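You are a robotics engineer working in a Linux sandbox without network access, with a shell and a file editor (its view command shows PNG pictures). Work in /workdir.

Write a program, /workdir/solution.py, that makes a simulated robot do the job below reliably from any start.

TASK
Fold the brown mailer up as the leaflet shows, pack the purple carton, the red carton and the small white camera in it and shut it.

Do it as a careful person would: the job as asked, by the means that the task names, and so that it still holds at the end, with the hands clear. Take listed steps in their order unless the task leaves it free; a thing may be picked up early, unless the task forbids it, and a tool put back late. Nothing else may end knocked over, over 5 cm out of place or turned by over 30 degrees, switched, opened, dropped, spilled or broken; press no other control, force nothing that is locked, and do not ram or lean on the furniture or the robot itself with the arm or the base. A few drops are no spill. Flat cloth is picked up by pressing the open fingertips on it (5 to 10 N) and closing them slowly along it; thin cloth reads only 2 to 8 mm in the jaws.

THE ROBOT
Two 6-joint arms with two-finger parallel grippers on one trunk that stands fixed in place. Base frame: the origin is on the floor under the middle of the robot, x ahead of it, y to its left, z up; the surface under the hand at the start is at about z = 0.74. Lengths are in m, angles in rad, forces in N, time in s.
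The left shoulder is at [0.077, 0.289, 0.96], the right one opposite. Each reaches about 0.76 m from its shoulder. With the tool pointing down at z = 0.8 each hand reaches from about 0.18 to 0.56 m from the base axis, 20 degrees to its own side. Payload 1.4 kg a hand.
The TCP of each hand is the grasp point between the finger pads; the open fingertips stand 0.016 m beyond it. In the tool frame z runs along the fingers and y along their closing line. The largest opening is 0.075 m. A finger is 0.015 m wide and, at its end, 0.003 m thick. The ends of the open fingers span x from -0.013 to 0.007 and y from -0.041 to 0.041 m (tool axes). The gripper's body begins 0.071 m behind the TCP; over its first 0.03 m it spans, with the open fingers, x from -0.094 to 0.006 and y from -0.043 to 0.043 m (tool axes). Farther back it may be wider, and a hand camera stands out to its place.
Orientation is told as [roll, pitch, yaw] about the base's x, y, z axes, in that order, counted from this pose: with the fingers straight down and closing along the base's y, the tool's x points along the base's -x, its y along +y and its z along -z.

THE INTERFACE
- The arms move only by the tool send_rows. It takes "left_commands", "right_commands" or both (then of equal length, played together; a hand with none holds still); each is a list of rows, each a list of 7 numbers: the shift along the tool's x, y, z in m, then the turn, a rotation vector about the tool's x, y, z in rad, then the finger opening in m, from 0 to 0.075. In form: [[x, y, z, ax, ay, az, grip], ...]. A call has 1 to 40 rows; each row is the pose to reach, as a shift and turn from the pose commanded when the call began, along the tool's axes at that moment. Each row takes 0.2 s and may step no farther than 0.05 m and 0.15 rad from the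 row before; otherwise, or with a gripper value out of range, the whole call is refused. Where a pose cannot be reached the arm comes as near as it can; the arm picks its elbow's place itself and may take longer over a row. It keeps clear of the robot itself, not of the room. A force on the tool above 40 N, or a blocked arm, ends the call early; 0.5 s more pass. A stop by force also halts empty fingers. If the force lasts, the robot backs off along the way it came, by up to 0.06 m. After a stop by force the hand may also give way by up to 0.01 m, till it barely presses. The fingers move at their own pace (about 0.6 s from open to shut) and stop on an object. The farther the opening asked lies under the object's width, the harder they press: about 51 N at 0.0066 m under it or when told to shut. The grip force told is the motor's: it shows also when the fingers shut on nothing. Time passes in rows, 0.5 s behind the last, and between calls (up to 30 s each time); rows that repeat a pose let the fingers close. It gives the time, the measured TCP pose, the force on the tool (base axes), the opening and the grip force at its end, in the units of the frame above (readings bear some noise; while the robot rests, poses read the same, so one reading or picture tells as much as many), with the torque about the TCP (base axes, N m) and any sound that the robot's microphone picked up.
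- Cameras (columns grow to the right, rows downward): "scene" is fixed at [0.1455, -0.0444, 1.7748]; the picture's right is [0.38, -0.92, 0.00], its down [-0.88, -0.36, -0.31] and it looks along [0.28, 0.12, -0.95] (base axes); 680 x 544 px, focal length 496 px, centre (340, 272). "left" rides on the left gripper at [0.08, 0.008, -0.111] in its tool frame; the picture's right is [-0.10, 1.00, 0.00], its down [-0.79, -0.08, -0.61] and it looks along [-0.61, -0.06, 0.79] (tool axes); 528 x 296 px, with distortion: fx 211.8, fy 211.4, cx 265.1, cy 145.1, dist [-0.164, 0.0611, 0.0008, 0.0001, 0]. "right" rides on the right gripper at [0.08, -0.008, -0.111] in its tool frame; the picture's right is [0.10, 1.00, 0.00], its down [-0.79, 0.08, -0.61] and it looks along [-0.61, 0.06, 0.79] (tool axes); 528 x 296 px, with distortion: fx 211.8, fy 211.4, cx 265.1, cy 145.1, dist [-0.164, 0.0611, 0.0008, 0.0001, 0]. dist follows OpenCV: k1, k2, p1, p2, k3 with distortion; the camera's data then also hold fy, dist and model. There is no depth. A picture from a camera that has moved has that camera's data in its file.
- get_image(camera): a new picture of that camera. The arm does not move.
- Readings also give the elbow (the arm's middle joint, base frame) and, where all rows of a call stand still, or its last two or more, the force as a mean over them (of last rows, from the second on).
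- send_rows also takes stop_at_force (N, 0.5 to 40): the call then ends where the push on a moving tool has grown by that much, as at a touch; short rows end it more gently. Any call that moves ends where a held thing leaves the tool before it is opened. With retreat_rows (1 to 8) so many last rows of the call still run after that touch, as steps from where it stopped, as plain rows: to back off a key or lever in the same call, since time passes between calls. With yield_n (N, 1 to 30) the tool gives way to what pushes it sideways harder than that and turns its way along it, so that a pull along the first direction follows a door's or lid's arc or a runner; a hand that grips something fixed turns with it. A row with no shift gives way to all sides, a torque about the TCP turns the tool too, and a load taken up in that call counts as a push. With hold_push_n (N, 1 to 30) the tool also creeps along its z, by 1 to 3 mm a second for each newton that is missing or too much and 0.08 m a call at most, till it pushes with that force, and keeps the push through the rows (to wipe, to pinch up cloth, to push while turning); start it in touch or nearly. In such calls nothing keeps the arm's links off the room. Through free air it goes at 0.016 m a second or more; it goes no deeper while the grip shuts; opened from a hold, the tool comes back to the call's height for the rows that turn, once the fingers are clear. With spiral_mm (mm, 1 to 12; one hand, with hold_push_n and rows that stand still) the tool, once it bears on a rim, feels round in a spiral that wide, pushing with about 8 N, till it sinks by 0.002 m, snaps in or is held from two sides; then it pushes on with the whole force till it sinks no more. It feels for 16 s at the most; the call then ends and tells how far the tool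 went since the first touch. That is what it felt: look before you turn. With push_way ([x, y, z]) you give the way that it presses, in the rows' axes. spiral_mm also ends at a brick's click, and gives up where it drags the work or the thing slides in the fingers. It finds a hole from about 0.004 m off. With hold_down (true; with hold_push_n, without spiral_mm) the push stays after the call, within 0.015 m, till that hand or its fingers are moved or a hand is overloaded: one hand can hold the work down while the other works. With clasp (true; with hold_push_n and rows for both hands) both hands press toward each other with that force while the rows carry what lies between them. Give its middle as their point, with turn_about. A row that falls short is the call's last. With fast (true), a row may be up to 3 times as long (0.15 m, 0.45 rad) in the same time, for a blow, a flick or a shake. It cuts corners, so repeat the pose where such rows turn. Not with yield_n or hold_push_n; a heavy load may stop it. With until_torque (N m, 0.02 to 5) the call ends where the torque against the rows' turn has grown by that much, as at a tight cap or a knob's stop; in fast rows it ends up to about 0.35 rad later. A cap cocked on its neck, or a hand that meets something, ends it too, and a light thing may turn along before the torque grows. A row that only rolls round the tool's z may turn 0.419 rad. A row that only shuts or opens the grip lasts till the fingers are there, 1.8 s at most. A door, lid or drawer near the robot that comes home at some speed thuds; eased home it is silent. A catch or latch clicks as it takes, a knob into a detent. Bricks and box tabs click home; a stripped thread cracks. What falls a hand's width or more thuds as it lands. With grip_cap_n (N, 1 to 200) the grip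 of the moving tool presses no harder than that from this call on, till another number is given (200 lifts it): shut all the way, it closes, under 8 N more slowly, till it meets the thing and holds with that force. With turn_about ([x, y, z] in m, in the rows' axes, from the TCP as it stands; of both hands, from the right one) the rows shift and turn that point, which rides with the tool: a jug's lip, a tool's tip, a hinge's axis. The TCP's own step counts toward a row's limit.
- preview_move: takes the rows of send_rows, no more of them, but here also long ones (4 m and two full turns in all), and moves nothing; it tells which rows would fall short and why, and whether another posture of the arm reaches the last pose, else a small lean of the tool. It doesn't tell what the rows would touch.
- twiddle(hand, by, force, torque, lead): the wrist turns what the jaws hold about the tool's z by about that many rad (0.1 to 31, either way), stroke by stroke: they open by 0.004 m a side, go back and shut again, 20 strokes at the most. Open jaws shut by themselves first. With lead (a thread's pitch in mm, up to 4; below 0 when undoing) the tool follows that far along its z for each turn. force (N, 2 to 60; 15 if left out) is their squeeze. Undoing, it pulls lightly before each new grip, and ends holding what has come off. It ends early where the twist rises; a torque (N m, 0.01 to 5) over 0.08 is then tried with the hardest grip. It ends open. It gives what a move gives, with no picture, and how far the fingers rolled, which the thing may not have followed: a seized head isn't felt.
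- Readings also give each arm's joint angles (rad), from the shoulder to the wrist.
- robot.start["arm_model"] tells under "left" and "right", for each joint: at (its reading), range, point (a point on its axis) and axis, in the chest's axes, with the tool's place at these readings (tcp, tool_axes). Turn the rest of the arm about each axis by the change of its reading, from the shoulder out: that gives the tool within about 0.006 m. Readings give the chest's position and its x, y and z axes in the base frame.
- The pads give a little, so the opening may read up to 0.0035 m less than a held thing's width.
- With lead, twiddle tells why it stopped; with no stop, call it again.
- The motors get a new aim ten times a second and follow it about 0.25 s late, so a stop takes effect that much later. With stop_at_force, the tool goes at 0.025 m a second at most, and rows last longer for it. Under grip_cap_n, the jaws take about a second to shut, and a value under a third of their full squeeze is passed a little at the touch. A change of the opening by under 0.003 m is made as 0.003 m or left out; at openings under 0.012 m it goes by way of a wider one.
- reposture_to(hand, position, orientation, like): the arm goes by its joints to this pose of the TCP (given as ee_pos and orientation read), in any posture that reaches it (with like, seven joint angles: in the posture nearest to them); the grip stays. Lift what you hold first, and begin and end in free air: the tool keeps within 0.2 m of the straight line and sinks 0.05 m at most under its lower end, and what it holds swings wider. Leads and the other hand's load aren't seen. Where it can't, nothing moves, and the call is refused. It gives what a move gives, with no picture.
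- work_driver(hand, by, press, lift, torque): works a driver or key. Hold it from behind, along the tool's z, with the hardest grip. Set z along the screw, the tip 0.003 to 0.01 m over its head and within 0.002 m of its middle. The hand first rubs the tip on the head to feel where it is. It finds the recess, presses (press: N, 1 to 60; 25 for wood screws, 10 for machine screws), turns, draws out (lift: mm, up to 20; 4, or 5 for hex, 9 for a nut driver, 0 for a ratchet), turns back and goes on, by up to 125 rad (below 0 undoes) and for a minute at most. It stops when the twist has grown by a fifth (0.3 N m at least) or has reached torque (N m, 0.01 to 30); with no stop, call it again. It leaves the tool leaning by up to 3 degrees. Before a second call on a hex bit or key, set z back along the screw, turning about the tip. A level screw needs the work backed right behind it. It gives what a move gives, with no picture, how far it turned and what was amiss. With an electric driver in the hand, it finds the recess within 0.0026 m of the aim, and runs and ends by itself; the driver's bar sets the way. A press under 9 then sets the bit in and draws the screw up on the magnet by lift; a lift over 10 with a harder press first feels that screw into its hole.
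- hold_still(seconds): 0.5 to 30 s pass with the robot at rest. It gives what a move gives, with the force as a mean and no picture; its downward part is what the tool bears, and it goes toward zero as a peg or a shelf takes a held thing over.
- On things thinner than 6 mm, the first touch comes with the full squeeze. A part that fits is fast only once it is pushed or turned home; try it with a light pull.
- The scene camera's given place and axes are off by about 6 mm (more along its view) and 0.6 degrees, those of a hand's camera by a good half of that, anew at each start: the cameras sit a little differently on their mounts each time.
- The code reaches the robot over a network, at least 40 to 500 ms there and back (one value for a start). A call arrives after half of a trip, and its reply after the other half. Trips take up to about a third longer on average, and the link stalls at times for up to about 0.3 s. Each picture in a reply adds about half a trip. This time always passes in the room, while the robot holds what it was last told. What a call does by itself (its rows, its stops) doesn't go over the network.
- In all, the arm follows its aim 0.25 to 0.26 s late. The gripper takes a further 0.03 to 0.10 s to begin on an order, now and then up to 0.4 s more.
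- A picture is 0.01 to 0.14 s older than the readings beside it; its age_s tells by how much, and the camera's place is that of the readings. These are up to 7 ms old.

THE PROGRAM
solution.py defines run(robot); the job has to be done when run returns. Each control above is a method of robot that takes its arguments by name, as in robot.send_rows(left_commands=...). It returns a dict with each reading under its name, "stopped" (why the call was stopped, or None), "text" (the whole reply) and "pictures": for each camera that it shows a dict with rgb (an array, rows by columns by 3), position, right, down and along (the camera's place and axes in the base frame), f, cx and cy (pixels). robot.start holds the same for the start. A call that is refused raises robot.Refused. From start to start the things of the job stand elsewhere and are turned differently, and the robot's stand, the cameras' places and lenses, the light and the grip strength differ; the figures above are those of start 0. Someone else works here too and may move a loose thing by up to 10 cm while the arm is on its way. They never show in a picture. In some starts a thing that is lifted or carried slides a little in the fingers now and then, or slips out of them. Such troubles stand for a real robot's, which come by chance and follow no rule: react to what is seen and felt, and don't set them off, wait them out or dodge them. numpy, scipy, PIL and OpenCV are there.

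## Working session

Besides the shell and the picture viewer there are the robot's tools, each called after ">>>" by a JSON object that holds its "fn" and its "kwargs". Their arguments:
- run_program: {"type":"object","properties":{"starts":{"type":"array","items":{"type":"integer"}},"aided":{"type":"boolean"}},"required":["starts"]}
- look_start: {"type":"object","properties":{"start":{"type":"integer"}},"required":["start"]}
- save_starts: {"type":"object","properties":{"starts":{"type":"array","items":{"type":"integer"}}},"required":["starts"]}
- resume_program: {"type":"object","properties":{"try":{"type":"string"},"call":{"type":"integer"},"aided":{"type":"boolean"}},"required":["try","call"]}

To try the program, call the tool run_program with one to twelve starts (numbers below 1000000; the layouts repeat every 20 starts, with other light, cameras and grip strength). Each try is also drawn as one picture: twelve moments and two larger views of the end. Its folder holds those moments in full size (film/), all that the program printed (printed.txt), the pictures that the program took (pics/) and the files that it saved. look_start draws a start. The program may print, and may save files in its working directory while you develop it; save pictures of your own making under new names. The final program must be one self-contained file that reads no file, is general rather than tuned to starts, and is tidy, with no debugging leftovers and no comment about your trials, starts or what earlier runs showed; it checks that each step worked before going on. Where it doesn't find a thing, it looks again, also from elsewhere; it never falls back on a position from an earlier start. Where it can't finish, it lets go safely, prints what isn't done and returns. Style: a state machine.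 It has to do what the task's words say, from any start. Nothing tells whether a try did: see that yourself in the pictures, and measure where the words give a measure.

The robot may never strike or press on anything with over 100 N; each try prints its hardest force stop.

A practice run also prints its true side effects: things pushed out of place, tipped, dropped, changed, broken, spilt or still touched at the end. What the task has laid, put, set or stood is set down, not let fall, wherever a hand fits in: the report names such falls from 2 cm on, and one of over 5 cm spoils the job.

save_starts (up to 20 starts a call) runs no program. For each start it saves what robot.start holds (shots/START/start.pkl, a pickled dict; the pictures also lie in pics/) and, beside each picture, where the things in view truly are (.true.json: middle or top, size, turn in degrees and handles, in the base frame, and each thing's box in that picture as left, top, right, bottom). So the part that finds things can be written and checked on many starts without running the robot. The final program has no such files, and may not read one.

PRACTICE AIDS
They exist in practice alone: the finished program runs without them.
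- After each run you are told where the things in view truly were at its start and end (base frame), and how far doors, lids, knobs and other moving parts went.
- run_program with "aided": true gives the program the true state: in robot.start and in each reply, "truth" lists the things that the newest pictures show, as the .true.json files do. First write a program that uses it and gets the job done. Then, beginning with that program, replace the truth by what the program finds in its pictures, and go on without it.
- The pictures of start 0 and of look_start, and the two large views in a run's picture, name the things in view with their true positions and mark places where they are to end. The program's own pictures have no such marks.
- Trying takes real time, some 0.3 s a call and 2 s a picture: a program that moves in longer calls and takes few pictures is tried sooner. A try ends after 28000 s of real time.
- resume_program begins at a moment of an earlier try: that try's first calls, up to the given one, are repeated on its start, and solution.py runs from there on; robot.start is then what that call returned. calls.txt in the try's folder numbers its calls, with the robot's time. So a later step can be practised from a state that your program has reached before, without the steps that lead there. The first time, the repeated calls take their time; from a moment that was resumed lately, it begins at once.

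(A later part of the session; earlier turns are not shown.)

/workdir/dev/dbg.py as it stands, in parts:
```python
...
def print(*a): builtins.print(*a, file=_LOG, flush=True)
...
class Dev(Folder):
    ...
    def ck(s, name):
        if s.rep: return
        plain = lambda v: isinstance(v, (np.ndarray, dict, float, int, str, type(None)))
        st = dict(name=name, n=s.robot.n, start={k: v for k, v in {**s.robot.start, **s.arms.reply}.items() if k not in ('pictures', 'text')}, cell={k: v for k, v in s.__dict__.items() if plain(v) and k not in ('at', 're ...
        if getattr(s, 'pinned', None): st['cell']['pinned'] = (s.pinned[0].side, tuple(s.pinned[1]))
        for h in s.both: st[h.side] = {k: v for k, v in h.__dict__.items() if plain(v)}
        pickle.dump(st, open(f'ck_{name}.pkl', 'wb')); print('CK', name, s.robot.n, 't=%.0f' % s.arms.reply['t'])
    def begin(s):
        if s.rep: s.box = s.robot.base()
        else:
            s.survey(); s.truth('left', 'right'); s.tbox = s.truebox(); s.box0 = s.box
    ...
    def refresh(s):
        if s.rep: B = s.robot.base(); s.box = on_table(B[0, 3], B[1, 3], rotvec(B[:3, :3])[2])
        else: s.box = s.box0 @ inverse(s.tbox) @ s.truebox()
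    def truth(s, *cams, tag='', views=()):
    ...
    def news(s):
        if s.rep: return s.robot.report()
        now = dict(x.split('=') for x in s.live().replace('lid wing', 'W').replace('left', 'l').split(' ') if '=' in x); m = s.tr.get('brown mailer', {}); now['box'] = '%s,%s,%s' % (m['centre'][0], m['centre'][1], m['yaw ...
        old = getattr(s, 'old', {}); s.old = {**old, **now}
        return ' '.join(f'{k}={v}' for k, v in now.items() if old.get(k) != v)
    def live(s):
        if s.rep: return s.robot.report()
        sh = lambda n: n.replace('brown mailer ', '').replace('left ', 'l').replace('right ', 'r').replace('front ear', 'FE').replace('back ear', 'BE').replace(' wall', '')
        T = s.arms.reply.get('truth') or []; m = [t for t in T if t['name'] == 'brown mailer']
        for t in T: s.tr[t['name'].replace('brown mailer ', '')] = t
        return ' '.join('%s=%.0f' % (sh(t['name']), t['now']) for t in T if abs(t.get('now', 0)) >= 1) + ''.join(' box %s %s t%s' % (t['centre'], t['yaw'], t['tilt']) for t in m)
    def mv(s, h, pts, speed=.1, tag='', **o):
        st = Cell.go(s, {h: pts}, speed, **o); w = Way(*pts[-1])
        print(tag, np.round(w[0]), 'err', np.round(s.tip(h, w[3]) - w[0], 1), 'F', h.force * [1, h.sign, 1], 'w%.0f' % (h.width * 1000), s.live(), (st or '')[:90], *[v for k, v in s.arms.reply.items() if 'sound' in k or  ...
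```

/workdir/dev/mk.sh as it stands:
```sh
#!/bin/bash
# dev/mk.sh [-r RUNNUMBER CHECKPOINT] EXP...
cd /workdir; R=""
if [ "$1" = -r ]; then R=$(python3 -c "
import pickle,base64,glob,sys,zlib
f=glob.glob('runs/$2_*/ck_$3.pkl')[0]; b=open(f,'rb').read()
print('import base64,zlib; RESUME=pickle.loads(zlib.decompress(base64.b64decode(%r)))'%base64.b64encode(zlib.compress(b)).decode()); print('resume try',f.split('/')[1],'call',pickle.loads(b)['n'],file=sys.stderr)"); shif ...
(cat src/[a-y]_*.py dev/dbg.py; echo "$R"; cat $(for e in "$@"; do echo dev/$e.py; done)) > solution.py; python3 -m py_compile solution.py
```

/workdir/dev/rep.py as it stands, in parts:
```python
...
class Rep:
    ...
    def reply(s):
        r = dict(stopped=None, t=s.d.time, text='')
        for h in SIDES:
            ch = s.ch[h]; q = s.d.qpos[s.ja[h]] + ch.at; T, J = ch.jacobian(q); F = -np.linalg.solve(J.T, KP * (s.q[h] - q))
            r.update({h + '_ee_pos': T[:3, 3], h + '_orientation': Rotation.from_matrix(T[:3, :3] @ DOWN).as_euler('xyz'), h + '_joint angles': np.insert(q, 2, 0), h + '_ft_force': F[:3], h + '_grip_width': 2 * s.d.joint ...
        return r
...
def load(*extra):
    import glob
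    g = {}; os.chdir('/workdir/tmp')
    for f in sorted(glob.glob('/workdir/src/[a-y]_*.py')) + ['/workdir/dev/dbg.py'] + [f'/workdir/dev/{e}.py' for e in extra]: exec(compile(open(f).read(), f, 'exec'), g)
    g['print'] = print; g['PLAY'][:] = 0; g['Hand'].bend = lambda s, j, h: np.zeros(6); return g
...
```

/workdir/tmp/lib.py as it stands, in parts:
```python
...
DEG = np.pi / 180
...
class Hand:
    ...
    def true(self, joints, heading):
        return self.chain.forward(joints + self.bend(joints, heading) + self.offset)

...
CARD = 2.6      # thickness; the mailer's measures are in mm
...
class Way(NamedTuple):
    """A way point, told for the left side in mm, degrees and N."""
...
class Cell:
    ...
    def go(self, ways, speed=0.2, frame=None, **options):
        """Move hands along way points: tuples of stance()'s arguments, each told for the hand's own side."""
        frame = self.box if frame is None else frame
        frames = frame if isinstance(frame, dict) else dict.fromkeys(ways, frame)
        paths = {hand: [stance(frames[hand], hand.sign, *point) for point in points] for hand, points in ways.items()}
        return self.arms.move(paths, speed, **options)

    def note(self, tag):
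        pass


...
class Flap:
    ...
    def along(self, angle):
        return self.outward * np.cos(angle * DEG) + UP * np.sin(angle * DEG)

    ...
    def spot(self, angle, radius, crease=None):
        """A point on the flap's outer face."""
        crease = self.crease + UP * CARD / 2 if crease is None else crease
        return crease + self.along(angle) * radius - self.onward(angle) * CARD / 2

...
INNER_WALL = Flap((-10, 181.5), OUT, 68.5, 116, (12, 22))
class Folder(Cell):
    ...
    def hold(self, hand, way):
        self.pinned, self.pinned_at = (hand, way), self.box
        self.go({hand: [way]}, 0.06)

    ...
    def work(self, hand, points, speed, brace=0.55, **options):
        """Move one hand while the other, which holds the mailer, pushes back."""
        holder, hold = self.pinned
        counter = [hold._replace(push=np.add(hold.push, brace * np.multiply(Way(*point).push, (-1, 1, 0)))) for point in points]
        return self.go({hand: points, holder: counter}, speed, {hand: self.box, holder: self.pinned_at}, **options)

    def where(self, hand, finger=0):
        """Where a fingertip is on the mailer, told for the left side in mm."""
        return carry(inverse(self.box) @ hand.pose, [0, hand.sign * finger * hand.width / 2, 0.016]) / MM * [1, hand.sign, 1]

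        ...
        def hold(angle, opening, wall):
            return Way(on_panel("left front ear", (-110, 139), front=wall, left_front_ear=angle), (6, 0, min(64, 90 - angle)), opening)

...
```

```bash
cd /workdir && cut -c1-190 runs/052*/out.txt; ls runs/052*/ runs/052*/film | head -40; python3 -c "
import json
for t in json.load(open('shots/11/pics/000_scene.true.json')) if isinstance(json.load(open('shots/11/pics/000_scene.true.json')),list) else json.load(open('shots/11/pics/000_scene.true.json')).get('things',[]):
    print({k:v for k,v in t.items() if k!='box'})
" | cut -c1-260
```

```text
    25 err [-3.2 -1.9 -0.2] x-0.1 w49.5 rinner=19 lBE=89 top=3 router=2 linner=15 box=0.391,-0.003,-91.0
    52 err [-2.3 -0.7 -0.3] x-0.2 w39.9 rinner=29 top=9 router=14
    78 err [-1.4 -1.2 -0.5] x-0.3 w30.3 rinner=30 top=10 router=38
    105 err [-1.4 -0.5 -1.7] x-0.4 w23.4 rinner=29 top=9 router=64
CK raised 235 t=305
    box [0.391, -0.003, 0.743] -91.0 1 rinner wall=16 rwall top=1 router wall=27
    62 err [-0.4 -3.6  2.2] x-0.6 w0.0 rinner=17 top=2 router=43
    90 err [-0.1 -1.2 -0.1] x-0.8 w0.0 rinner=22 top=5 router=63 rBE=99
    109 err [-1.  -1.1 -1.5] x-1.0 w0.0 rinner=21 router=82
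    126 err [-0.7 -1.1 -0.3] x-1.2 w0.0 rinner=25 top=8 router=90 rW=-3
    135 err [-1.4 -0.2 -1.3] x-1.4 w0.0 rinner=33 top=14 box=0.39,-0.003,-91.0
    150 err [-1.2  0.4 -1.4] x-1.5 w19.8 top=29 rinner=38 rFE=96 rW=-4
    165 err [-0.6 -0.4  1.7] x-1.3 w39.3 top=38 rinner=41
    190 err [-0.7  1.7  4.8] x-0.6 w39.3 top=51 rinner=45 rW=-2
    210 err [-1.3  2.1 13. ] x1.3 w27.9 top=58 rinner=38 rFE=93
    225 err [-4.   3.1 -6.5] x0.2 w25.2 top=67 rinner=89 lFE=90 rFE=95 lBE=90 rBE=96 front=91
CK top 247 t=317
top    box [0.39, -0.003, 0.741] -91.0 0 rinner wall=91
    232 err [ -9.4   4.2 -13.1] x0.0 w25.2 rFE=93 rinner=95 top=66 back=91
    240 err [ -9.6   6.3 -10.8] x0.0 w25.2 rinner=100
    246 err [-11.8  10.3 -12.9] x0.0 w25.2 rFE=90 rinner=106
    252 err [-12.3  12.5 -10. ] x0.0 w25.2 rinner=110
    257 err [-11.8  12.   -9.8] x0.0 w21.3 rinner=113 top=67
    262 err [-12.4   9.2  -9.5] x0.0 w16.5 box=0.39,-0.004,-91.0
    266 err [-12.2   5.4  -8.8] x0.0 w13.8 
    270 err [-11.6   1.8  -8. ] x0.0 w9.9 box=0.391,-0.004,-91.0
CK shut 258 t=325
shut    box [0.391, -0.004, 0.742] -91.0 0 
 [-10 100  22] err [-6.6 -1.  -2.5] F [-0.2 -0.1 -1.8] w16 rFE=90 router=90 rinner=112 lFE=90 lBE=90 rwall top=63 front=91 linner=15 back=91 rlid wing=-2 box [0.391, -0.004, 0.743] -91.0 t1 
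 [-10 100  22] err [-4.4 -2.9 -1. ] F [-0.6 -0.1 -1.3] w34 rFE=90 router=89 rinner=106 lFE=90 lBE=90 rwall top=59 front=91 linner=15 back=91 rlid wing=-2 box [0.391, -0.004, 0.743] -91.0 t1 
runs/052_start11/:
calls.txt
ck_raised.pkl
ck_shut.pkl
ck_top.pkl
film
film.png
out.txt
pics
printed.txt
solution.py

runs/052_start11/film:
00_290s.png
01_290s.png
02_307s.png
03_307s.png
04_307s.png
05_317s.png
06_317s.png
07_325s.png
08_325s.png
09_325s.png
10_328s.png
11_328s.png
{'name': 'brown mailer', 'centre': [0.369, 0.002, 0.741], 'size': [0.206, 0.123, 0.003], 'yaw': -92.0, 'tilt': 0, 'foot_top_z': [0.74, 0.743]}
{'name': 'purple carton', 'centre': [0.495, -0.225, 0.748], 'size': [0.048, 0.075, 0.016], 'yaw': -86.0, 'tilt': 0, 'foot_top_z': [0.74, 0.756]}
{'name': 'brown mailer inside', 'top': [0.373, 0.002, 0.743], 'size': [0.162, 0.096], 'yaw': -92.0}
{'name': 'red carton', 'centre': [0.634, -0.232, 0.748], 'size': [0.048, 0.075, 0.016], 'yaw': -119.0, 'tilt': 0, 'foot_top_z': [0.74, 0.756]}
{'name': 'small white camera', 'centre': [0.483, 0.225, 0.754], 'size': [0.052, 0.062, 0.028], 'yaw': -85.0, 'tilt': 0, 'foot_top_z': [0.74, 0.768]}
{'name': 'brown mailer right wall top', 'centre': [0.363, -0.176, 0.741], 'moves': 'turns', 'axis': [-1.0, 0.03, 0.0], 'pivot': [0.363, -0.172, 0.741], 'now': 0.0, 'shut_open': [90.0, 0.0]}
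{'name': 'brown mailer right inner wall', 'centre': [0.362, -0.214, 0.741], 'handles': [[0.361, -0.241, 0.741]], 'moves': 'turns', 'axis': [-1.0, 0.03, 0.0], 'pivot': [0.363, -0.179, 0.741], 'now': 0.0, 'shut_open': [90.0, 0.0]}
{'name': 'brown mailer left front ear', 'centre': [0.277, 0.133, 0.741], 'handles': [[0.282, 0.154, 0.741]], 'moves': 'turns', 'axis': [1.0, -0.03, 0.0], 'pivot': [0.274, 0.105, 0.741], 'now': -0.0, 'shut_open': [90.0, 0.0]}
{'name': 'brown mailer right outer wall', 'centre': [0.364, -0.137, 0.741], 'moves': 'turns', 'axis': [-1.0, 0.03, 0.0], 'pivot': [0.365, -0.101, 0.741], 'now': 0.0, 'shut_open': [90.0, 0.0]}
{'name': 'brown mailer left outer wall', 'centre': [0.373, 0.141, 0.741], 'moves': 'turns', 'axis': [1.0, -0.03, 0.0], 'pivot': [0.372, 0.105, 0.741], 'now': 0.0, 'shut_open': [90.0, 0.0]}
{'name': 'brown mailer left wall top', 'centre': [0.375, 0.18, 0.741], 'moves': 'turns', 'axis': [1.0, -0.03, 0.0], 'pivot': [0.374, 0.176, 0.741], 'now': 0.0, 'shut_open': [90.0, 0.0]}
{'name': 'brown mailer left inner wall', 'centre': [0.376, 0.218, 0.741], 'handles': [[0.377, 0.245, 0.741]], 'moves': 'turns', 'axis': [1.0, -0.03, 0.0], 'pivot': [0.375, 0.183, 0.741], 'now': 0.0, 'shut_open': [90.0, 0.0]}
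{'name': 'brown mailer right front ear', 'centre': [0.269, -0.122, 0.741], 'handles': [[0.272, -0.144, 0.741]], 'moves': 'turns', 'axis': [-1.0, 0.03, 0.0], 'pivot': [0.268, -0.095, 0.741], 'now': -0.0, 'shut_open': [90.0, 0.0]}
{'name': 'brown mailer right back ear', 'centre': [0.46, -0.129, 0.741], 'handles': [[0.456, -0.15, 0.741]], 'moves': 'turns', 'axis': [-1.0, 0.03, 0.0], 'pivot': [0.463, -0.101, 0.741], 'now': 0.0, 'shut_open': [90.0, 0.0]}
{'name': 'brown mailer front wall', 'centre': [0.272, 0.005, 0.741], 'moves': 'turns', 'axis': [0.03, 1.0, 0.0], 'pivot': [0.307, 0.004, 0.741], 'now': 0.0, 'shut_open': [90.0, 0.0]}
{'name': 'travel bottle', 'centre': [0.495, -0.32, 0.782], 'size': [0.029, 0.029, 0.084], 'yaw': -115.0, 'tilt': 0, 'foot_top_z': [0.74, 0.824]}
```

```bash
cd /workdir && grep -n "err" runs/046*/out.txt | tail -28 | cut -c1-150; python3 dev/mont.py 052 1.5 2 - left:-2, right:-2, left:-1, right:-1, 2>&1 | tail -1; ls runs/052*/pics | grep png
```

```text
1:    across err [-4.7  4.  -3.6] x0.0 w3.0 lFE=90 lBE=89 rW=-1 box=0.383,-0.003,-93.0
2:    down err [-5.9  5.7 -2.4] x0.0 w3.0 lFE=89 lBE=88 front=87 box=0.384,-0.003,-93.0
3:    down err [-6.8  6.8 -4.3] x0.0 w3.3 rBE=74 front=92 box=0.384,-0.002,-93.0
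4:    down err [-6.7  6.3 -3.1] x0.0 w3.3 
5:    hard err [-5.7  6.6 -2.7] x0.0 w2.4 
9:    25 err [-2.7 -1.5  0.8] x-0.2 w49.5 rinner=19 lBE=89 top=3 router=2 linner=15 box=0.391,-0.003,-91.0
10:    52 err [-1.2 -1.4  1. ] x-0.5 w39.9 rinner=29 top=9 router=14
11:    78 err [-1.6 -0.1 -1.2] x-0.4 w30.0 rinner=30 top=10 router=38
12:    105 err [-0.7 -0.1 -1.5] x-0.5 w23.4 top=9 router=64
14:    62 err [-0.6 -4.2  2.5] x-0.7 w0.0 rinner=17 top=2 router=41
15:    96 err [-0.9 -1.2  1.1] x-0.9 w30.0 rinner=24 top=6 router=66
16:    123 err [-1.7 -0.2 -1.7] x-1.1 w54.9 rinner=28 top=8 rW=-2 router=87 rBE=99
17:    147 err [-1.6 -0.2 -0.9] x-1.2 w71.7 top=14 rinner=47 router=90 rW=-3
18:    172 err [-1.5  2.9 -3. ] x-1.6 w71.7 rinner=77 box=0.39,-0.003,-91.0
20:    200 err [ 2.2 -1.1  6.3] x1.0 w61.2 rinner=93 lFE=90 router=91 rFE=98 rW=-2 back=91
21:    230 err [3.  1.7 1.2] x1.1 w39.9 rinner=129 router=90 rFE=97 top=15 lBE=90 rBE=97 front=91 box=0.391,-0.003,-91.0
23:    243 err [1.2 0.2 2. ] x0.0 w30.9 rinner=138 rFE=92 box=0.39,-0.003,-91.0
24:    252 err [ 1.8 -0.6  3.8] x0.0 w23.4 rinner=132 rFE=90 top=30 box=0.391,-0.003,-91.0
25:    260 err [ 1.8 -1.8  4.7] x0.0 w16.5 rinner=126 lFE=91 top=44 lBE=91
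26:    266 err [3.2 1.3 4.1] x0.0 w8.7 rinner=124 lFE=90 top=55 lBE=90
27:    270 err [ 3.2 -6.3  3.7] x0.0 w13.2 rinner=120 lFE=91 box=0.391,-0.003,-90.0
264_right.png
265_left.png
266_right.png
276_left.png
277_right.png
289_scene.png
290_left.png
291_right.png
300_scene.png
301_left.png
302_right.png
```

View /workdir/tmp/a.png

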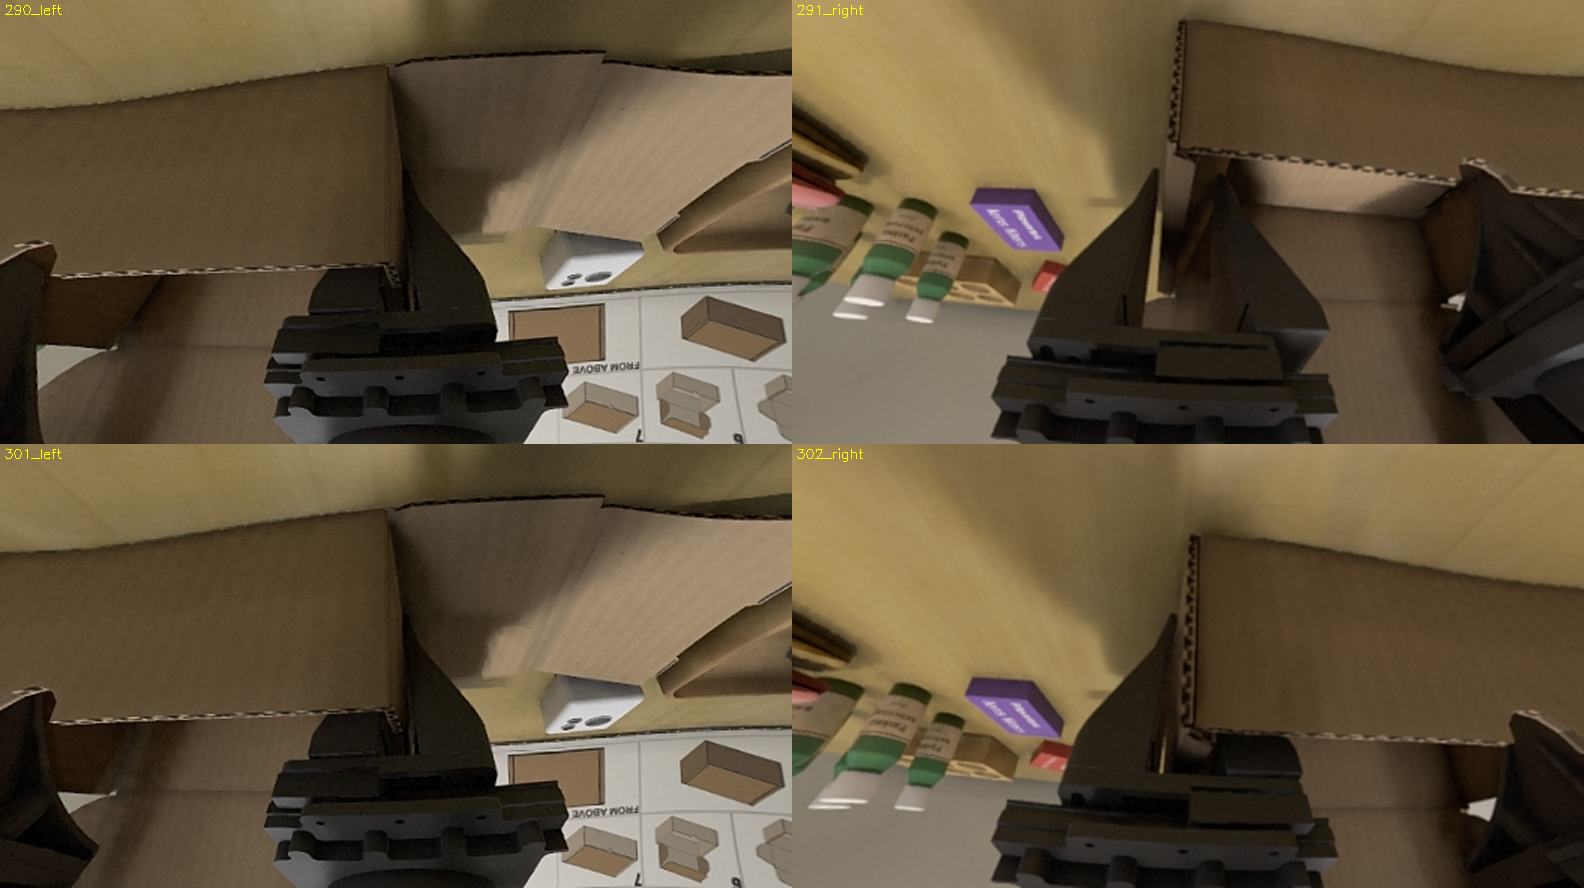

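```bash
cd /workdir
cat > dev/e28.py <<'E'
def chain(outer, top, inner, radius):
    flap=INNER_WALL
    return flap.spot(outer+top+inner, radius, np.array([-10, 103.5, CARD / 2]) + 71 * flap.along(outer) + 7 * flap.along(outer + top))
def cz(o,t,i,r,out=3): p=chain(o,t,i,r); return (p[1]+out,p[2])
ROLL=[ # v z lead opening in down
 (*cz(28,1,16,54),33,0,.5,-.5),(*cz(42,2,18,54),33,0,1,-.3),(*cz(56,4,20,48),36,0,1.3,0),(*cz(73,6,21,30),38,12,1.4,0),
 (*cz(88,7,23,13),38,24,2,.5),(*cz(90,14,30,12,2),38,24,5,4),(*cz(90,30,33,12,1),38,24,6,6),(86,78.5,38,24,5,9),
 (85.8,72.6,35,23,4,12),(85.8,65,28,21.5,3,14),(85.8,55,16,20,3,14),(85.8,40,8,19,3,12),(85.8,26,0,19,2,8)]
def way(i,extra=0):
    v,z,lead,w,inw,down=[np.interp(i,range(len(ROLL)),r) for r in np.array(ROLL).T]
    return Way((-10,v,z),(22,lead,0),w,-1,(0,-inw,-down))
def run(robot):
    c=Dev(robot); h,o=c.both
    if c.rep:
        c.begin(); c.go({h:[((0,100,110),(22,0,3),36),((2,96,9),(22,0,3),36)]}); c.hold(h,Way((2,96,9),(22,0,3),0,0,(1.5,-1.5,-17))); c.go({o:[((-10,243,112),(22,22,0),0),((-10,240,72),(22,30,0),0)]})
    c.truth('left','right'); c.refresh()
    def say(i,w): print(i,'%.0f'%c.arms.reply['t'],'err',np.round(c.where(o,w.finger)-w.tip,1),'F',o.force,'w%.1f'%(o.width*1000),c.news())
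    c.work(o,[way(i) for i in (0,1,2,3,4)],.08,grip_cap_n=200); say(4,way(4))
    for i in np.arange(4.5,12.1,.5):
        c.work(o,[way(i)],.05,rest=2); say(i,way(i))
        if i==9: c.ck('top')
    c.ck('down'); c.note('down')
    for w in (16,13,10,7):
        x=Way((-10,104.8,24),(22,0,0),w,1,(0,-1,-5)); c.work(o,[x],.05,rest=3,grip_cap_n=20); say(w,x)
    c.ck('shut'); c.note('shut')
    for w in (16,34): c.mv(o,[((-10,100,22),(22,0,0),w)],rest=2)
E
timeout 300 python3 dev/rep.py e28 "0.002,x=.385,yaw=-2,angles={'front':91;'back':91;'front ear':92;'back ear':92;'right outer':27;'right inner':16}" 2>&1 | cut -c1-200 | tail -30; dev/mk.sh -r 052 raised e22 e28
```

```text
  19 r cmd [-10.  86.  73.] err [  1.5 -15.2  17.3] F [-6.8  5.4 20. ] w 21.7
8.0 19 err [  1.5 -15.2  17.3] F [-6.6993 -5.4972 19.965 ] w21.7     box 391 -0 z-0 yaw 1 |  | Ltip+/lFE:4 Lfin+/lFE:3 Lfin-/lFE:7 Lfin+/lBE:3 Lfin-/lBE:4 rBE/rinner:16 Rtip+/rinner:20
  20 r cmd [-10.  86.  69.] err [  2.3 -17.9  19.3] F [-2.2  3.3 16.1] w 20.9
8.5 20 err [  2.3 -17.9  19.3] F [-2.1179 -3.3494 16.0535] w20.9     box 392 -0 z-0 yaw 1 | rBE=112 | Ltip+/lFE:4 Lfin+/lFE:3 Lfin-/lFE:7 Lfin+/lBE:3 Lfin-/lBE:4 rBE/rinner:19 Rtip+/rinner:22
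  21 r cmd [-10.  86.  65.] err [  3.1 -20.4  21.1] F [-3.4  3.3 19.3] w 20.1
9.0 21 err [  3.1 -20.4  21.1] F [-3.3712 -3.3702 19.2749] w20.1     box 392 -0 z-0 yaw 1 |  | Ltip+/lFE:4 Lfin+/lFE:3 Lfin-/lFE:7 Lfin+/lBE:3 Lfin-/lBE:4 rBE/rinner:21 Rtip+/rinner:24 Lj5/tuck:0
  22 r cmd [-10.  86.  60.] err [  4.2 -24.2  23.2] F [-8.   5.  23.8] w 19.5
9.5 22 err [  4.2 -24.2  23.2] F [-7.9329 -5.1076 23.7978] w19.5     box 392 -0 z-0 yaw 1 | rBE=116 | Ltip+/lFE:4 Lfin+/lFE:3 Lfin-/lFE:7 Lfin+/lBE:4 Lfin-/lBE:5 rBE/rinner:24 Rtip+/rinner:25 Lj5/tuck
  24 r cmd [-10.  86.  55.] err [  5.5 -27.1  25.4] F [-8.9  5.9 25.2] w 19.0
10.0 24 err [  5.5 -27.1  25.4] F [-8.8203 -6.0281 25.1817] w19.0     box 392 -0 z-0 yaw 1 |  | Ltip+/lFE:4 Lfin+/lFE:3 Lfin-/lFE:7 Lj5/tuck:1 Lfin+/lBE:3 Lfin-/lBE:5 rBE/rinner:25 Rtip+/rinner:24 bas
  25 r cmd [-10.  86.  48.] err [  6.8 -29.7  31. ] F [-10.    7.1  27.9] w 18.6
10.5 25 err [  6.8 -29.7  31. ] F [-9.8814 -7.1558 27.8879] w18.6     box 392 -0 z-0 yaw 1 |  | base/lBE:7 Ltip+/lFE:5 Lfin+/lFE:3 Lfin-/lFE:7 Lfin+/lBE:3 Lfin-/lBE:5 rBE/rinner:31 Rtip+/rinner:27 Lj5
  26 r cmd [-10.  86.  40.] err [  8.1 -32.9  36.3] F [-11.1   7.8  30. ] w 18.3
11.0 26 err [  8.1 -32.9  36.3] F [-10.9893  -7.8853  30.0413] w18.3     box 392 -0 z-0 yaw 1 | rinner=49 | base/lBE:9 Ltip+/lFE:5 Lfin+/lFE:3 Lfin-/lFE:8 Lfin+/lBE:3 Lfin-/lBE:6 rBE/rinner:36 Rtip+/r
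  27 r cmd [-10.  86.  33.] err [  9.6 -36.5  40.6] F [-11.9   7.3  30.2] w 18.4
11.5 27 err [  9.6 -36.5  40.6] F [-11.8264  -7.3871  30.2018] w18.4     box 392 -0 z-0 yaw 1 | rtop=57[57..62] rinner=55[49..55] | base/lBE:10 Ltip+/lFE:4 Lfin+/lFE:3 Lfin-/lFE:7 Lfin+/lBE:3 Lfin-/lB
  29 r cmd [-10.  86.  26.] err [ 11.3 -39.7  44.3] F [-12.4   6.5  29.9] w 18.6
12.0 29 err [ 11.3 -39.7  44.3] F [-12.3306  -6.5841  29.9341] w18.6     box 393 -0 z-0 yaw 1 | rtop=52[52..57] rinner=62[55..62] | base/lBE:11 base/rBE:1 Ltip+/lFE:4 Lfin+/lFE:3 Lfin-/lFE:7 Lfin+/lBE
down     box 393 -0 z-0 yaw 1 |  | 
  30 r cmd [-10. 105.  24.] err [ 13.9 -43.6  30.6] F [-5.  -3.2 21.5] w 15.7
16 30 err [ 13.9 -43.6  30.6] F [-5.019   3.1147 21.5066] w15.7     box 393 -0 z-0 yaw 1 | rBE=108[108..116] router=91[85..91] rtop=52 rinner=76[62..76] | base/lBE:9 base/rBE:6 Ltip+/lFE:5 Lfin+/lFE:3
  31 r cmd [-10. 105.  24.] err [ 13.4 -27.7  10.2] F [ 2.6 -5.5  6.5] w 12.5
13 31 err [ 13.4 -27.7  10.2] F [2.5392 5.4943 6.5056] w12.5     box 393 -0 z-0 yaw 1 | rFE=89 rBE=89[89..108] router=89 rtop=82[52..82] rinner=77 | base/lBE:3 base/rBE:15 Ltip+/lFE:4 Lfin+/lFE:2 Lfin
  33 r cmd [-10. 105.  24.] err [ 12.8 -27.9   9.2] F [ 4.6 -7.3  3.5] w 9.6
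10 33 err [ 12.8 -27.9   9.2] F [4.5096 7.3211 3.5465] w9.6     box 393 -1 z-0 yaw 1 |  | Ltip+/lFE:5 Lfin+/lFE:3 Lfin-/lFE:7 rFE/router:0 rFE/rinner:2 Lfin+/lBE:2 Lfin-/lBE:3 rBE/router:0 rBE/rinner:
  34 r cmd [-10. 105.  24.] err [ 12.  -28.2   8.3] F [ 4.9 -7.5  3. ] w 6.6
7 34 err [ 12.  -28.2   8.3] F [4.7975 7.5394 2.9656] w6.6     box 392 -1 z-0 yaw 1 |  | Ltip+/lFE:5 Lfin+/lFE:3 Lfin-/lFE:7 rFE/rinner:2 Lfin+/lBE:3 Lfin-/lBE:3 rBE/rinner:2 rFE/router:0 rBE/router:0
shut     box 392 -1 z-0 yaw 1 |  | 
 [-10 100  22] err [ 11.5 -31.6  11.5] F [-4.3554  0.4336  4.0277] w15     box 392 -1 z-0 yaw 1 |  | Ltip+/lFE:6 Lfin+/lFE:3 Lfin-/lFE:7 rFE/router:0 rFE/rinner:3 Lfin+/lBE:3 Lfin-/lBE:3 rBE/router:0 
 [-10 100  22] err [ 11.6 -40.5  13.7] F [-4.4475 -2.8226  4.0159] w33     box 393 -2 z-0 yaw 1 |  | Ltip+/lFE:6 Lfin+/lFE:3 Lfin-/lFE:7 rFE/router:0 rFE/rinner:3 Lfin+/lBE:3 Lfin-/lBE:2 rBE/router:0 resume try 052_start11 call 235
```

```bash
cd /workdir && timeout 300 python3 dev/rep.py e28 "0.002,x=.385,yaw=-2,angles={'front':91;'back':91;'front ear':92;'back ear':92;'right outer':27;'right inner':16}" 2>&1 | grep -v " r cmd" | sed 's/L[a-z0-9]*[+-]*\/[a-zA-Z]*:[0-9]*//g; s/  */ /g' | cut -c1-210 | head -12; grep -n "def crease\|rest\b" dev/rep.py | head -20
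```

```text
== 0.002,x=.385,yaw=-2,angles={'front':91;'back':91;'front ear':92;'back ear':92;'right outer':27;'right inner':16}
 box 390 -0 z1 yaw 1 | back=88 lFE=90 lBE=90 | 
4 9 err [ 0.6 -4.3 7.4] F [-0.3195 -4.6542 8.3162] w24.0 box 391 -0 z-0 yaw 1 | router=57[24..57] rtop=55[-0..55] rinner=39[16..39] | Rtip-/rinner:3 Rfin-/rinner:1 Rtip+/rinner:4
4.5 10 err [ 0.5 -6.7 6.6] F [ 0.3949 -4.3058 8.5344] w23.9 box 391 -0 z-0 yaw 1 | router=60 rtop=61[55..61] | Rtip+/rinner:4
5.0 12 err [ 0.2 -8.7 5.4] F [ 0.6461 -4.1213 8.5659] w23.9 box 391 -0 z-0 yaw 1 | router=62 rtop=65[61..65] rinner=42 | Rtip+/rinner:4
5.5 13 err [ 0.1 -8.4 5.1] F [ 1.1301 -4.587 9.9388] w23.8 box 391 -0 z-0 yaw 1 | rtop=68 | Rtip+/rinner:6 rBE/rinner:2
6.0 14 err [ 0. -9.5 7.1] F [ 0.2558 -5.1254 12.014 ] w23.7 box 391 -0 z-0 yaw 1 | rBE=97[92..97] router=66 | rBE/rinner:5 Rtip+/rinner:8
6.5 15 err [ 0.2 -10.5 10.3] F [-0.3328 -5.1714 15.395 ] w23.4 box 391 -0 z-0 yaw 1 | rBE=102[97..102] router=68 | rBE/rinner:8 Rtip+/rinner:11
7.0 16 err [ 0.6 -11.4 13.4] F [-0.8835 -5.3617 18.5635] w23.2 box 391 -0 z-0 yaw 1 | rBE=106[102..106] router=71 | rBE/rinner:10 Rtip+/rinner:15
7.5 18 err [ 1. -13.5 15.4] F [-7.137 -5.9033 17.9167] w22.5 box 391 -0 z-0 yaw 1 | | rBE/rinner:13 Rtip+/rinner:17
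8.0 19 err [ 1.5 -15.2 17.3] F [-6.6993 -5.4972 19.965 ] w21.7 box 391 -0 z-0 yaw 1 | | rBE/rinner:16 Rtip+/rinner:20
8.5 20 err [ 2.3 -17.9 19.3] F [-2.1179 -3.3494 16.0535] w20.9 box 392 -0 z-0 yaw 1 | rBE=112 | rBE/rinner:19 Rtip+/rinner:22
```

>>> {"fn": "resume_program", "kwargs": {"try": "052_start11", "call": 235, "aided": true}}

```text
start 11: the program ran to its end; ended at 347 s after 35 calls; force stops 0; side effects: mailer left front ear is still touched; mailer left back ear is still touched; mailer right inner is still touched; picture: runs/053_start11/film.png
truly, at the start (base frame, m): brown mailer middle [0.369, 0.002, 0.741], turned -92.0 degrees; purple carton middle [0.495, -0.225, 0.748], turned -86.0 degrees; brown mailer inside top [0.373, 0.002, 0.743], turned -92.0 degrees; red carton middle [0.634, -0.232, 0.748], turned -119.0 degrees; small white camera middle [0.483, 0.225, 0.754], turned -85.0 degrees; brown mailer right wall top middle [0.363, -0.176, 0.741], turned to 0.0 degrees (shut 90.0, open 0.0); brown mailer right inner wall middle [0.362, -0.214, 0.741], turned to 0.0 degrees (shut 90.0, open 0.0); brown mailer left front ear middle [0.277, 0.133, 0.741], turned to -0.0 degrees (shut 90.0, open 0.0); brown mailer right outer wall middle [0.364, -0.137, 0.741], turned to 0.0 degrees (shut 90.0, open 0.0); brown mailer left outer wall middle [0.373, 0.141, 0.741], turned to 0.0 degrees (shut 90.0, open 0.0); brown mailer left wall top middle [0.375, 0.18, 0.741], turned to 0.0 degrees (shut 90.0, open 0.0); brown mailer left inner wall middle [0.376, 0.218, 0.741], turned to 0.0 degrees (shut 90.0, open 0.0); brown mailer right front ear middle [0.269, -0.122, 0.741], turned to -0.0 degrees (shut 90.0, open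 0.0); brown mailer right back ear middle [0.46, -0.129, 0.741], turned to 0.0 degrees (shut 90.0, open 0.0); brown mailer front wall middle [0.272, 0.005, 0.741], turned to 0.0 degrees (shut 90.0, open 0.0); travel bottle middle [0.495, -0.32, 0.782], turned -115.0 degrees
truly, at the end (base frame, m): brown mailer middle [0.393, -0.005, 0.742], turned -90.0 degrees; purple carton middle [0.495, -0.225, 0.748], turned -86.0 degrees; red carton middle [0.634, -0.232, 0.748], turned -119.0 degrees; small white camera middle [0.486, 0.224, 0.754], turned -88.0 degrees; brown mailer right front ear middle [0.36, -0.105, 0.777], turned to 89.6 degrees (shut 90.0, open 0.0); brown mailer left front ear middle [0.36, 0.095, 0.775], turned to 90.9 degrees (shut 90.0, open 0.0); brown mailer right outer wall middle [0.393, -0.109, 0.779], turned to 89.3 degrees (shut 90.0, open 0.0); brown mailer right inner wall middle [0.393, -0.094, 0.783], turned to 99.2 degrees (shut 90.0, open 0.0); brown mailer left back ear middle [0.426, 0.095, 0.775], turned to 90.8 degrees (shut 90.0, open 0.0); brown mailer left outer wall middle [0.393, 0.134, 0.742], turned to 0.7 degrees (shut 90.0, open 0.0); brown mailer right wall top middle [0.393, -0.105, 0.816], turned to 66.9 degrees (shut 90.0, open 0.0); brown mailer left wall top middle [0.393, 0.173, 0.742], turned to -0.1 degrees (shut 90.0, open 0.0); brown mailer front wall middle [0.332, -0.005, 0.778], turned to 91.2 degrees (shut 90.0, open 0.0); brown mailer left inner wall middle [0.393, 0.21, 0.751], turned to 14.7 degrees (shut 90.0, open 0.0); brown mailer back wall middle [0.454, -0.005, 0.778], turned to 90.8 degrees (shut 90.0, open 0.0); brown mailer left lid wing middle [0.454, 0.115, 0.873], turned to 0.1 degrees (shut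 90.0, open 0.0)
truly, parts that move: brown mailer right wall top turns from 90 (shut) to 0 (open) degrees: 0 at the start, 0 to 80.7 on the way, 66.9 at the end; brown mailer right inner wall turns from 90 (shut) to 0 (open) degrees: 0 at the start, 0 to 111.5 on the way, 99.2 at the end; brown mailer left front ear turns from 90 (shut) to 0 (open) degrees: -0 at the start, -0 to 91 on the way, 90.9 at the end; brown mailer right outer wall turns from 90 (shut) to 0 (open) degrees: 0 at the start, -1.3 to 90.6 on the way, 89.3 at the end; brown mailer left outer wall turns from 90 (shut) to 0 (open) degrees: 0 at the start, 0 to 0.9 on the way, 0.7 at the end; brown mailer left wall top turns from 90 (shut) to 0 (open) degrees: 0 at the start, -0.1 to 0 on the way, -0.1 at the end; brown mailer left inner wall turns from 90 (shut) to 0 (open) degrees: 0 at the start, 0 to 14.7 on the way, 14.7 at the end; brown mailer right front ear turns from 90 (shut) to 0 (open) degrees: -0 at the start, -0 to 97 on the way, 89.6 at the end
```

```bash
cd /workdir && cut -c1-190 $(ls -d runs/* | tail -1)/out.txt
```

```text
    box [0.391, -0.003, 0.743] -91.0 1 rinner wall=16 rwall top=1 router wall=27
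4 308 err [-2.8 -3.5  1.7] F [-0.1 -1.5  2.3] w24.0 top=5 rinner=21 router=90 rBE=99 rW=-3
4.5 309 err [-3.3 -2.7 -0. ] F [-1.7 -4.9  4. ] w24.0 top=11 rinner=28 box=0.39,-0.003,-91.0
5.0 310 err [-3.9 -1.4 -0.8] F [-2.2 -6.5  5.5] w24.0 top=16 rinner=33 rFE=96
5.5 312 err [-4.2 -0.8 -0.6] F [-0.5 -6.9  6.6] w24.0 top=24 rinner=34 router=91 rFE=97
6.0 313 err [-4.4  0.3 -0.6] F [-1.  -8.7  8.8] w24.0 top=31 rW=-4
6.5 314 err [-4.6  0.6 -0.3] F [-1.  -8.2 12.4] w24.3 top=44 router=90 rW=-3
7.0 315 err [-4.2  1.7 -1.7] F [-1.7 -6.7 11.8] w24.3 top=62 lFE=90 lBE=90 rinner=32 rW=-2
7.5 317 err [-3.9  1.1  0.2] F [-2.6 -8.3 13.5] w24.3 top=63 rinner=30
8.0 318 err [-4.1  1.1  2.2] F [-2.  -9.3 17.2] w24.3 top=65 rFE=96
8.5 319 err [-3.5  0.8  6.2] F [-1.6 -8.7 19.2] w21.9 top=66
9.0 320 err [-4.2  1.2  8.4] F [-3.9 -9.1 22.6] w21.9 top=67 lFE=91 rinner=32 rFE=95
CK top 248 t=320
9.5 324 err [-11.1   1.9 -14.3] F [2.8 2.5 4. ] w20.7 rFE=90 top=78 router=89 rinner=85 lBE=91 rBE=90 front=91 box=0.391,-0.003,-91.0
10.0 328 err [-22.4   3.7 -21.6] F [1.4 3.4 0.4] w20.1 lFE=90 rinner=90 top=79 lBE=90 back=91 box=0.391,-0.005,-91.0
10.5 329 err [-27.7   2.5 -24.1] F [0.6 0.5 2.3] w20.1 
11.0 333 err [-26.5   2.8 -21.5] F [ 0.4  1.8 -0.1] w19.2 rinner=99 top=73
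11.5 334 err [-23.9   1.1 -19.2] F [-0.9 -0.3  2.1] w19.2 
12.0 335 err [-21.6   1.4 -17.1] F [-1.1 -1.6  2.5] w19.2 rinner=100 top=72
CK down 257 t=335
down    box [0.391, -0.005, 0.742] -91.0 0 
16 339 err [-18.9   2.  -12.4] F [-0.6  1.1 -1.4] w14.7 lFE=91 router=90 rinner=105 lBE=91 top=70 box=0.392,-0.005,-90.0
13 341 err [-18.2   1.9 -12.9] F [ 1.1  1.7 -1.1] w12.0 rinner=108 top=69 box=0.393,-0.005,-90.0
10 342 err [-17.1   2.  -12.8] F [ 2.   2.  -0.7] w9.3 rinner=111
7 344 err [-17.2   2.  -13.3] F [1.6 1.5 0.3] w9.0 rinner=112 top=68
CK shut 265 t=344
shut    box [0.393, -0.005, 0.742] -90.0 0 
 [-10 100  22] err [-8.7  0.2 -8.6] F [-0.5 -0.  -1.2] w16 rFE=90 lFE=91 router=90 rinner=107 lBE=91 rwall top=68 front=91 linner=15 back=91 box [0.393, -0.005, 0.742] -90.0 t0 
 [-10 100  22] err [-6.8 -0.8 -7.6] F [-1.2  0.6 -0.3] w34 rFE=90 lFE=91 router=89 rinner=99 lBE=91 rwall top=67 front=91 linner=15 back=91 box [0.393, -0.005, 0.742] -90.0 t0 
```

```bash
cd /workdir
ls runs/035*/pics | grep png | head -16 | tr '\n' ' '; python3 - <<'E'
import cv2,glob,numpy as np
fs=sorted(glob.glob('runs/035*/pics/*_left.png'))[:7]
ims=[cv2.imread(f) for f in fs[1:7]]
cv2.imwrite('tmp/a.png',np.vstack([np.hstack(ims[:3]),np.hstack(ims[3:6])])); print(fs)
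E
```

```text
041_right.png 042_left.png 043_right.png 064_scene.png 065_left.png 066_right.png 077_scene.png 078_left.png 079_right.png 081_scene.png 082_left.png 083_right.png 090_scene.png 091_left.png 092_right.png 094_scene.png ['runs/035_start11/pics/042_left.png', 'runs/035_start11/pics/065_left.png', 'runs/035_start11/pics/078_left.png', 'runs/035_start11/pics/082_left.png', 'runs/035_start11/pics/091_left.png', 'runs/035_start11/pics/095_left.png', 'runs/035_start11/pics/105_left.png']
```

View /workdir/tmp/a.png

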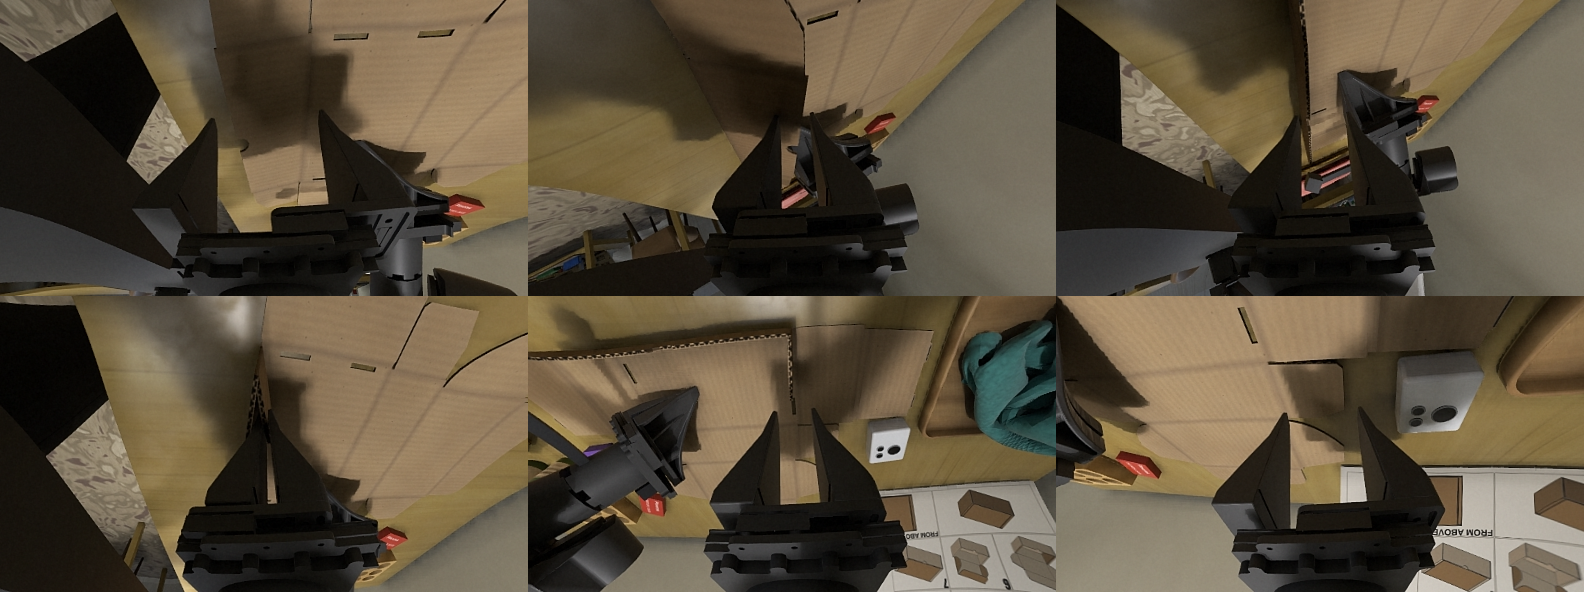

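```bash
cd /workdir && cat > dev/e29.py <<'E'
def tab(c,side='right'):
    o,t,i=[c.tr[side+k]['now'] for k in (' outer wall',' wall top',' inner wall')]; a=np.cumsum([o,t,i])*DEG; L=np.array([71,7,72.3])
    return '(%.1f %.1f %.1f) tab v%.1f z%.1f'%(o,t,i,103.5+L@np.cos(a),1.3+L@np.sin(a))
def run(robot):
    c=Dev(robot); h,o=c.both; c.truth('left','right')
    def mv(v,z,f,tag,w=0,inw=0,a=42,u=24,lead=0,finger=0,**k):
        c.go({o:[((u,v,z),(a,lead,0),w or 9.6,finger,(0,-inw,-f),w,(-62,0,55))]},.05,**k); c.live(); r=c.arms.reply
        print(tag,'%.0f'%r['t'],'tip',np.round(c.where(o),1),'F',o.force,'w%.1f'%(o.width*1000),r['right_finger_force'],tab(c))
    mv(97,30,0,'up',19,a=22,u=-5,grip_cap_n=200); mv(97,32,0,'tilt',19,rest=1)
    mv(97,22,12,'press',19,rest=4); c.ck('pressed')
    for w in (16,13): mv(104.8-w/2,22,12,'step',w,rest=3)
    mv(100,22,12,'close',0,rest=3,grip_cap_n=14)
    mv(100,21,20,'more',0,rest=6)
    mv(100,24,0,'ease',15,rest=2,grip_cap_n=200)
    mv(98,21,20,'press',15,rest=4)
    mv(99,21,20,'step',12,rest=4)
    for l in (-2,-4,-6,-8): mv(99,21,20,'roll%d'%l,12,lead=l,rest=3)
    mv(99,20,28,'hard',12,lead=-8,rest=6)
    for l in (-4,0,4): mv(99,20,28,'roll%d'%l,12,lead=l,rest=3)
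    mv(100,30,0,'open30',30,rest=2)
E
dev/mk.sh -r 053 down e22 e29
```

```text
resume try 053_start11 call 257
```

>>> {"fn": "resume_program", "kwargs": {"try": "053_start11", "call": 257, "aided": true}}

```text
start 11: the program ran to its end; ended at 375 s after 23 calls; force stops 0; side effects: mailer left front ear is still touched; mailer left back ear is still touched; picture: runs/054_start11/film.png
truly, at the start (base frame, m): brown mailer middle [0.369, 0.002, 0.741], turned -92.0 degrees; purple carton middle [0.495, -0.225, 0.748], turned -86.0 degrees; brown mailer inside top [0.373, 0.002, 0.743], turned -92.0 degrees; red carton middle [0.634, -0.232, 0.748], turned -119.0 degrees; small white camera middle [0.483, 0.225, 0.754], turned -85.0 degrees; brown mailer right wall top middle [0.363, -0.176, 0.741], turned to 0.0 degrees (shut 90.0, open 0.0); brown mailer right inner wall middle [0.362, -0.214, 0.741], turned to 0.0 degrees (shut 90.0, open 0.0); brown mailer left front ear middle [0.277, 0.133, 0.741], turned to -0.0 degrees (shut 90.0, open 0.0); brown mailer right outer wall middle [0.364, -0.137, 0.741], turned to 0.0 degrees (shut 90.0, open 0.0); brown mailer left outer wall middle [0.373, 0.141, 0.741], turned to 0.0 degrees (shut 90.0, open 0.0); brown mailer left wall top middle [0.375, 0.18, 0.741], turned to 0.0 degrees (shut 90.0, open 0.0); brown mailer left inner wall middle [0.376, 0.218, 0.741], turned to 0.0 degrees (shut 90.0, open 0.0); brown mailer right front ear middle [0.269, -0.122, 0.741], turned to -0.0 degrees (shut 90.0, open 0.0); brown mailer right back ear middle [0.46, -0.129, 0.741], turned to 0.0 degrees (shut 90.0, open 0.0); brown mailer front wall middle [0.272, 0.005, 0.741], turned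 to 0.0 degrees (shut 90.0, open 0.0); travel bottle middle [0.495, -0.32, 0.782], turned -115.0 degrees
truly, at the end (base frame, m): brown mailer middle [0.396, -0.004, 0.742], turned -89.0 degrees; purple carton middle [0.495, -0.225, 0.748], turned -86.0 degrees; red carton middle [0.634, -0.232, 0.748], turned -119.0 degrees; small white camera middle [0.486, 0.224, 0.754], turned -88.0 degrees; brown mailer right outer wall middle [0.398, -0.107, 0.778], turned to 89.6 degrees (shut 90.0, open 0.0); brown mailer right inner wall middle [0.398, -0.1, 0.778], turned to 89.3 degrees (shut 90.0, open 0.0); brown mailer left front ear middle [0.361, 0.095, 0.775], turned to 91.0 degrees (shut 90.0, open 0.0); brown mailer right front ear middle [0.365, -0.105, 0.776], turned to 89.6 degrees (shut 90.0, open 0.0); brown mailer right wall top middle [0.398, -0.104, 0.813], turned to 90.1 degrees (shut 90.0, open 0.0); brown mailer left back ear middle [0.428, 0.096, 0.775], turned to 91.1 degrees (shut 90.0, open 0.0); brown mailer left outer wall middle [0.393, 0.135, 0.742], turned to 0.6 degrees (shut 90.0, open 0.0); brown mailer left wall top middle [0.393, 0.174, 0.742], turned to -0.1 degrees (shut 90.0, open 0.0); brown mailer front wall middle [0.335, -0.005, 0.777], turned to 91.1 degrees (shut 90.0, open 0.0); brown mailer left inner wall middle [0.392, 0.211, 0.751], turned to 14.7 degrees (shut 90.0, open 0.0); brown mailer back wall middle [0.457, -0.003, 0.777], turned to 90.6 degrees (shut 90.0, open 0.0); brown mailer right lid wing middle [0.46, -0.121, 0.873], turned to -1.4 degrees (shut 90.0, open 0.0)
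truly, parts that move: brown mailer right wall top turns from 90 (shut) to 0 (open) degrees: 0 at the start, 0 to 90.1 on the way, 90.1 at the end; brown mailer right inner wall turns from 90 (shut) to 0 (open) degrees: 0 at the start, 0 to 110.9 on the way, 89.3 at the end; brown mailer left front ear turns from 90 (shut) to 0 (open) degrees: -0 at the start, -0 to 91.2 on the way, 91 at the end; brown mailer right outer wall turns from 90 (shut) to 0 (open) degrees: 0 at the start, 0 to 90.6 on the way, 89.6 at the end; brown mailer left outer wall turns from 90 (shut) to 0 (open) degrees: 0 at the start, 0 to 0.9 on the way, 0.6 at the end; brown mailer left wall top turns from 90 (shut) to 0 (open) degrees: 0 at the start, -0.1 to 0 on the way, -0.1 at the end; brown mailer left inner wall turns from 90 (shut) to 0 (open) degrees: 0 at the start, 0 to 14.7 on the way, 14.7 at the end; brown mailer right front ear turns from 90 (shut) to 0 (open) degrees: -0 at the start, -0 to 97 on the way, 89.6 at the end
```

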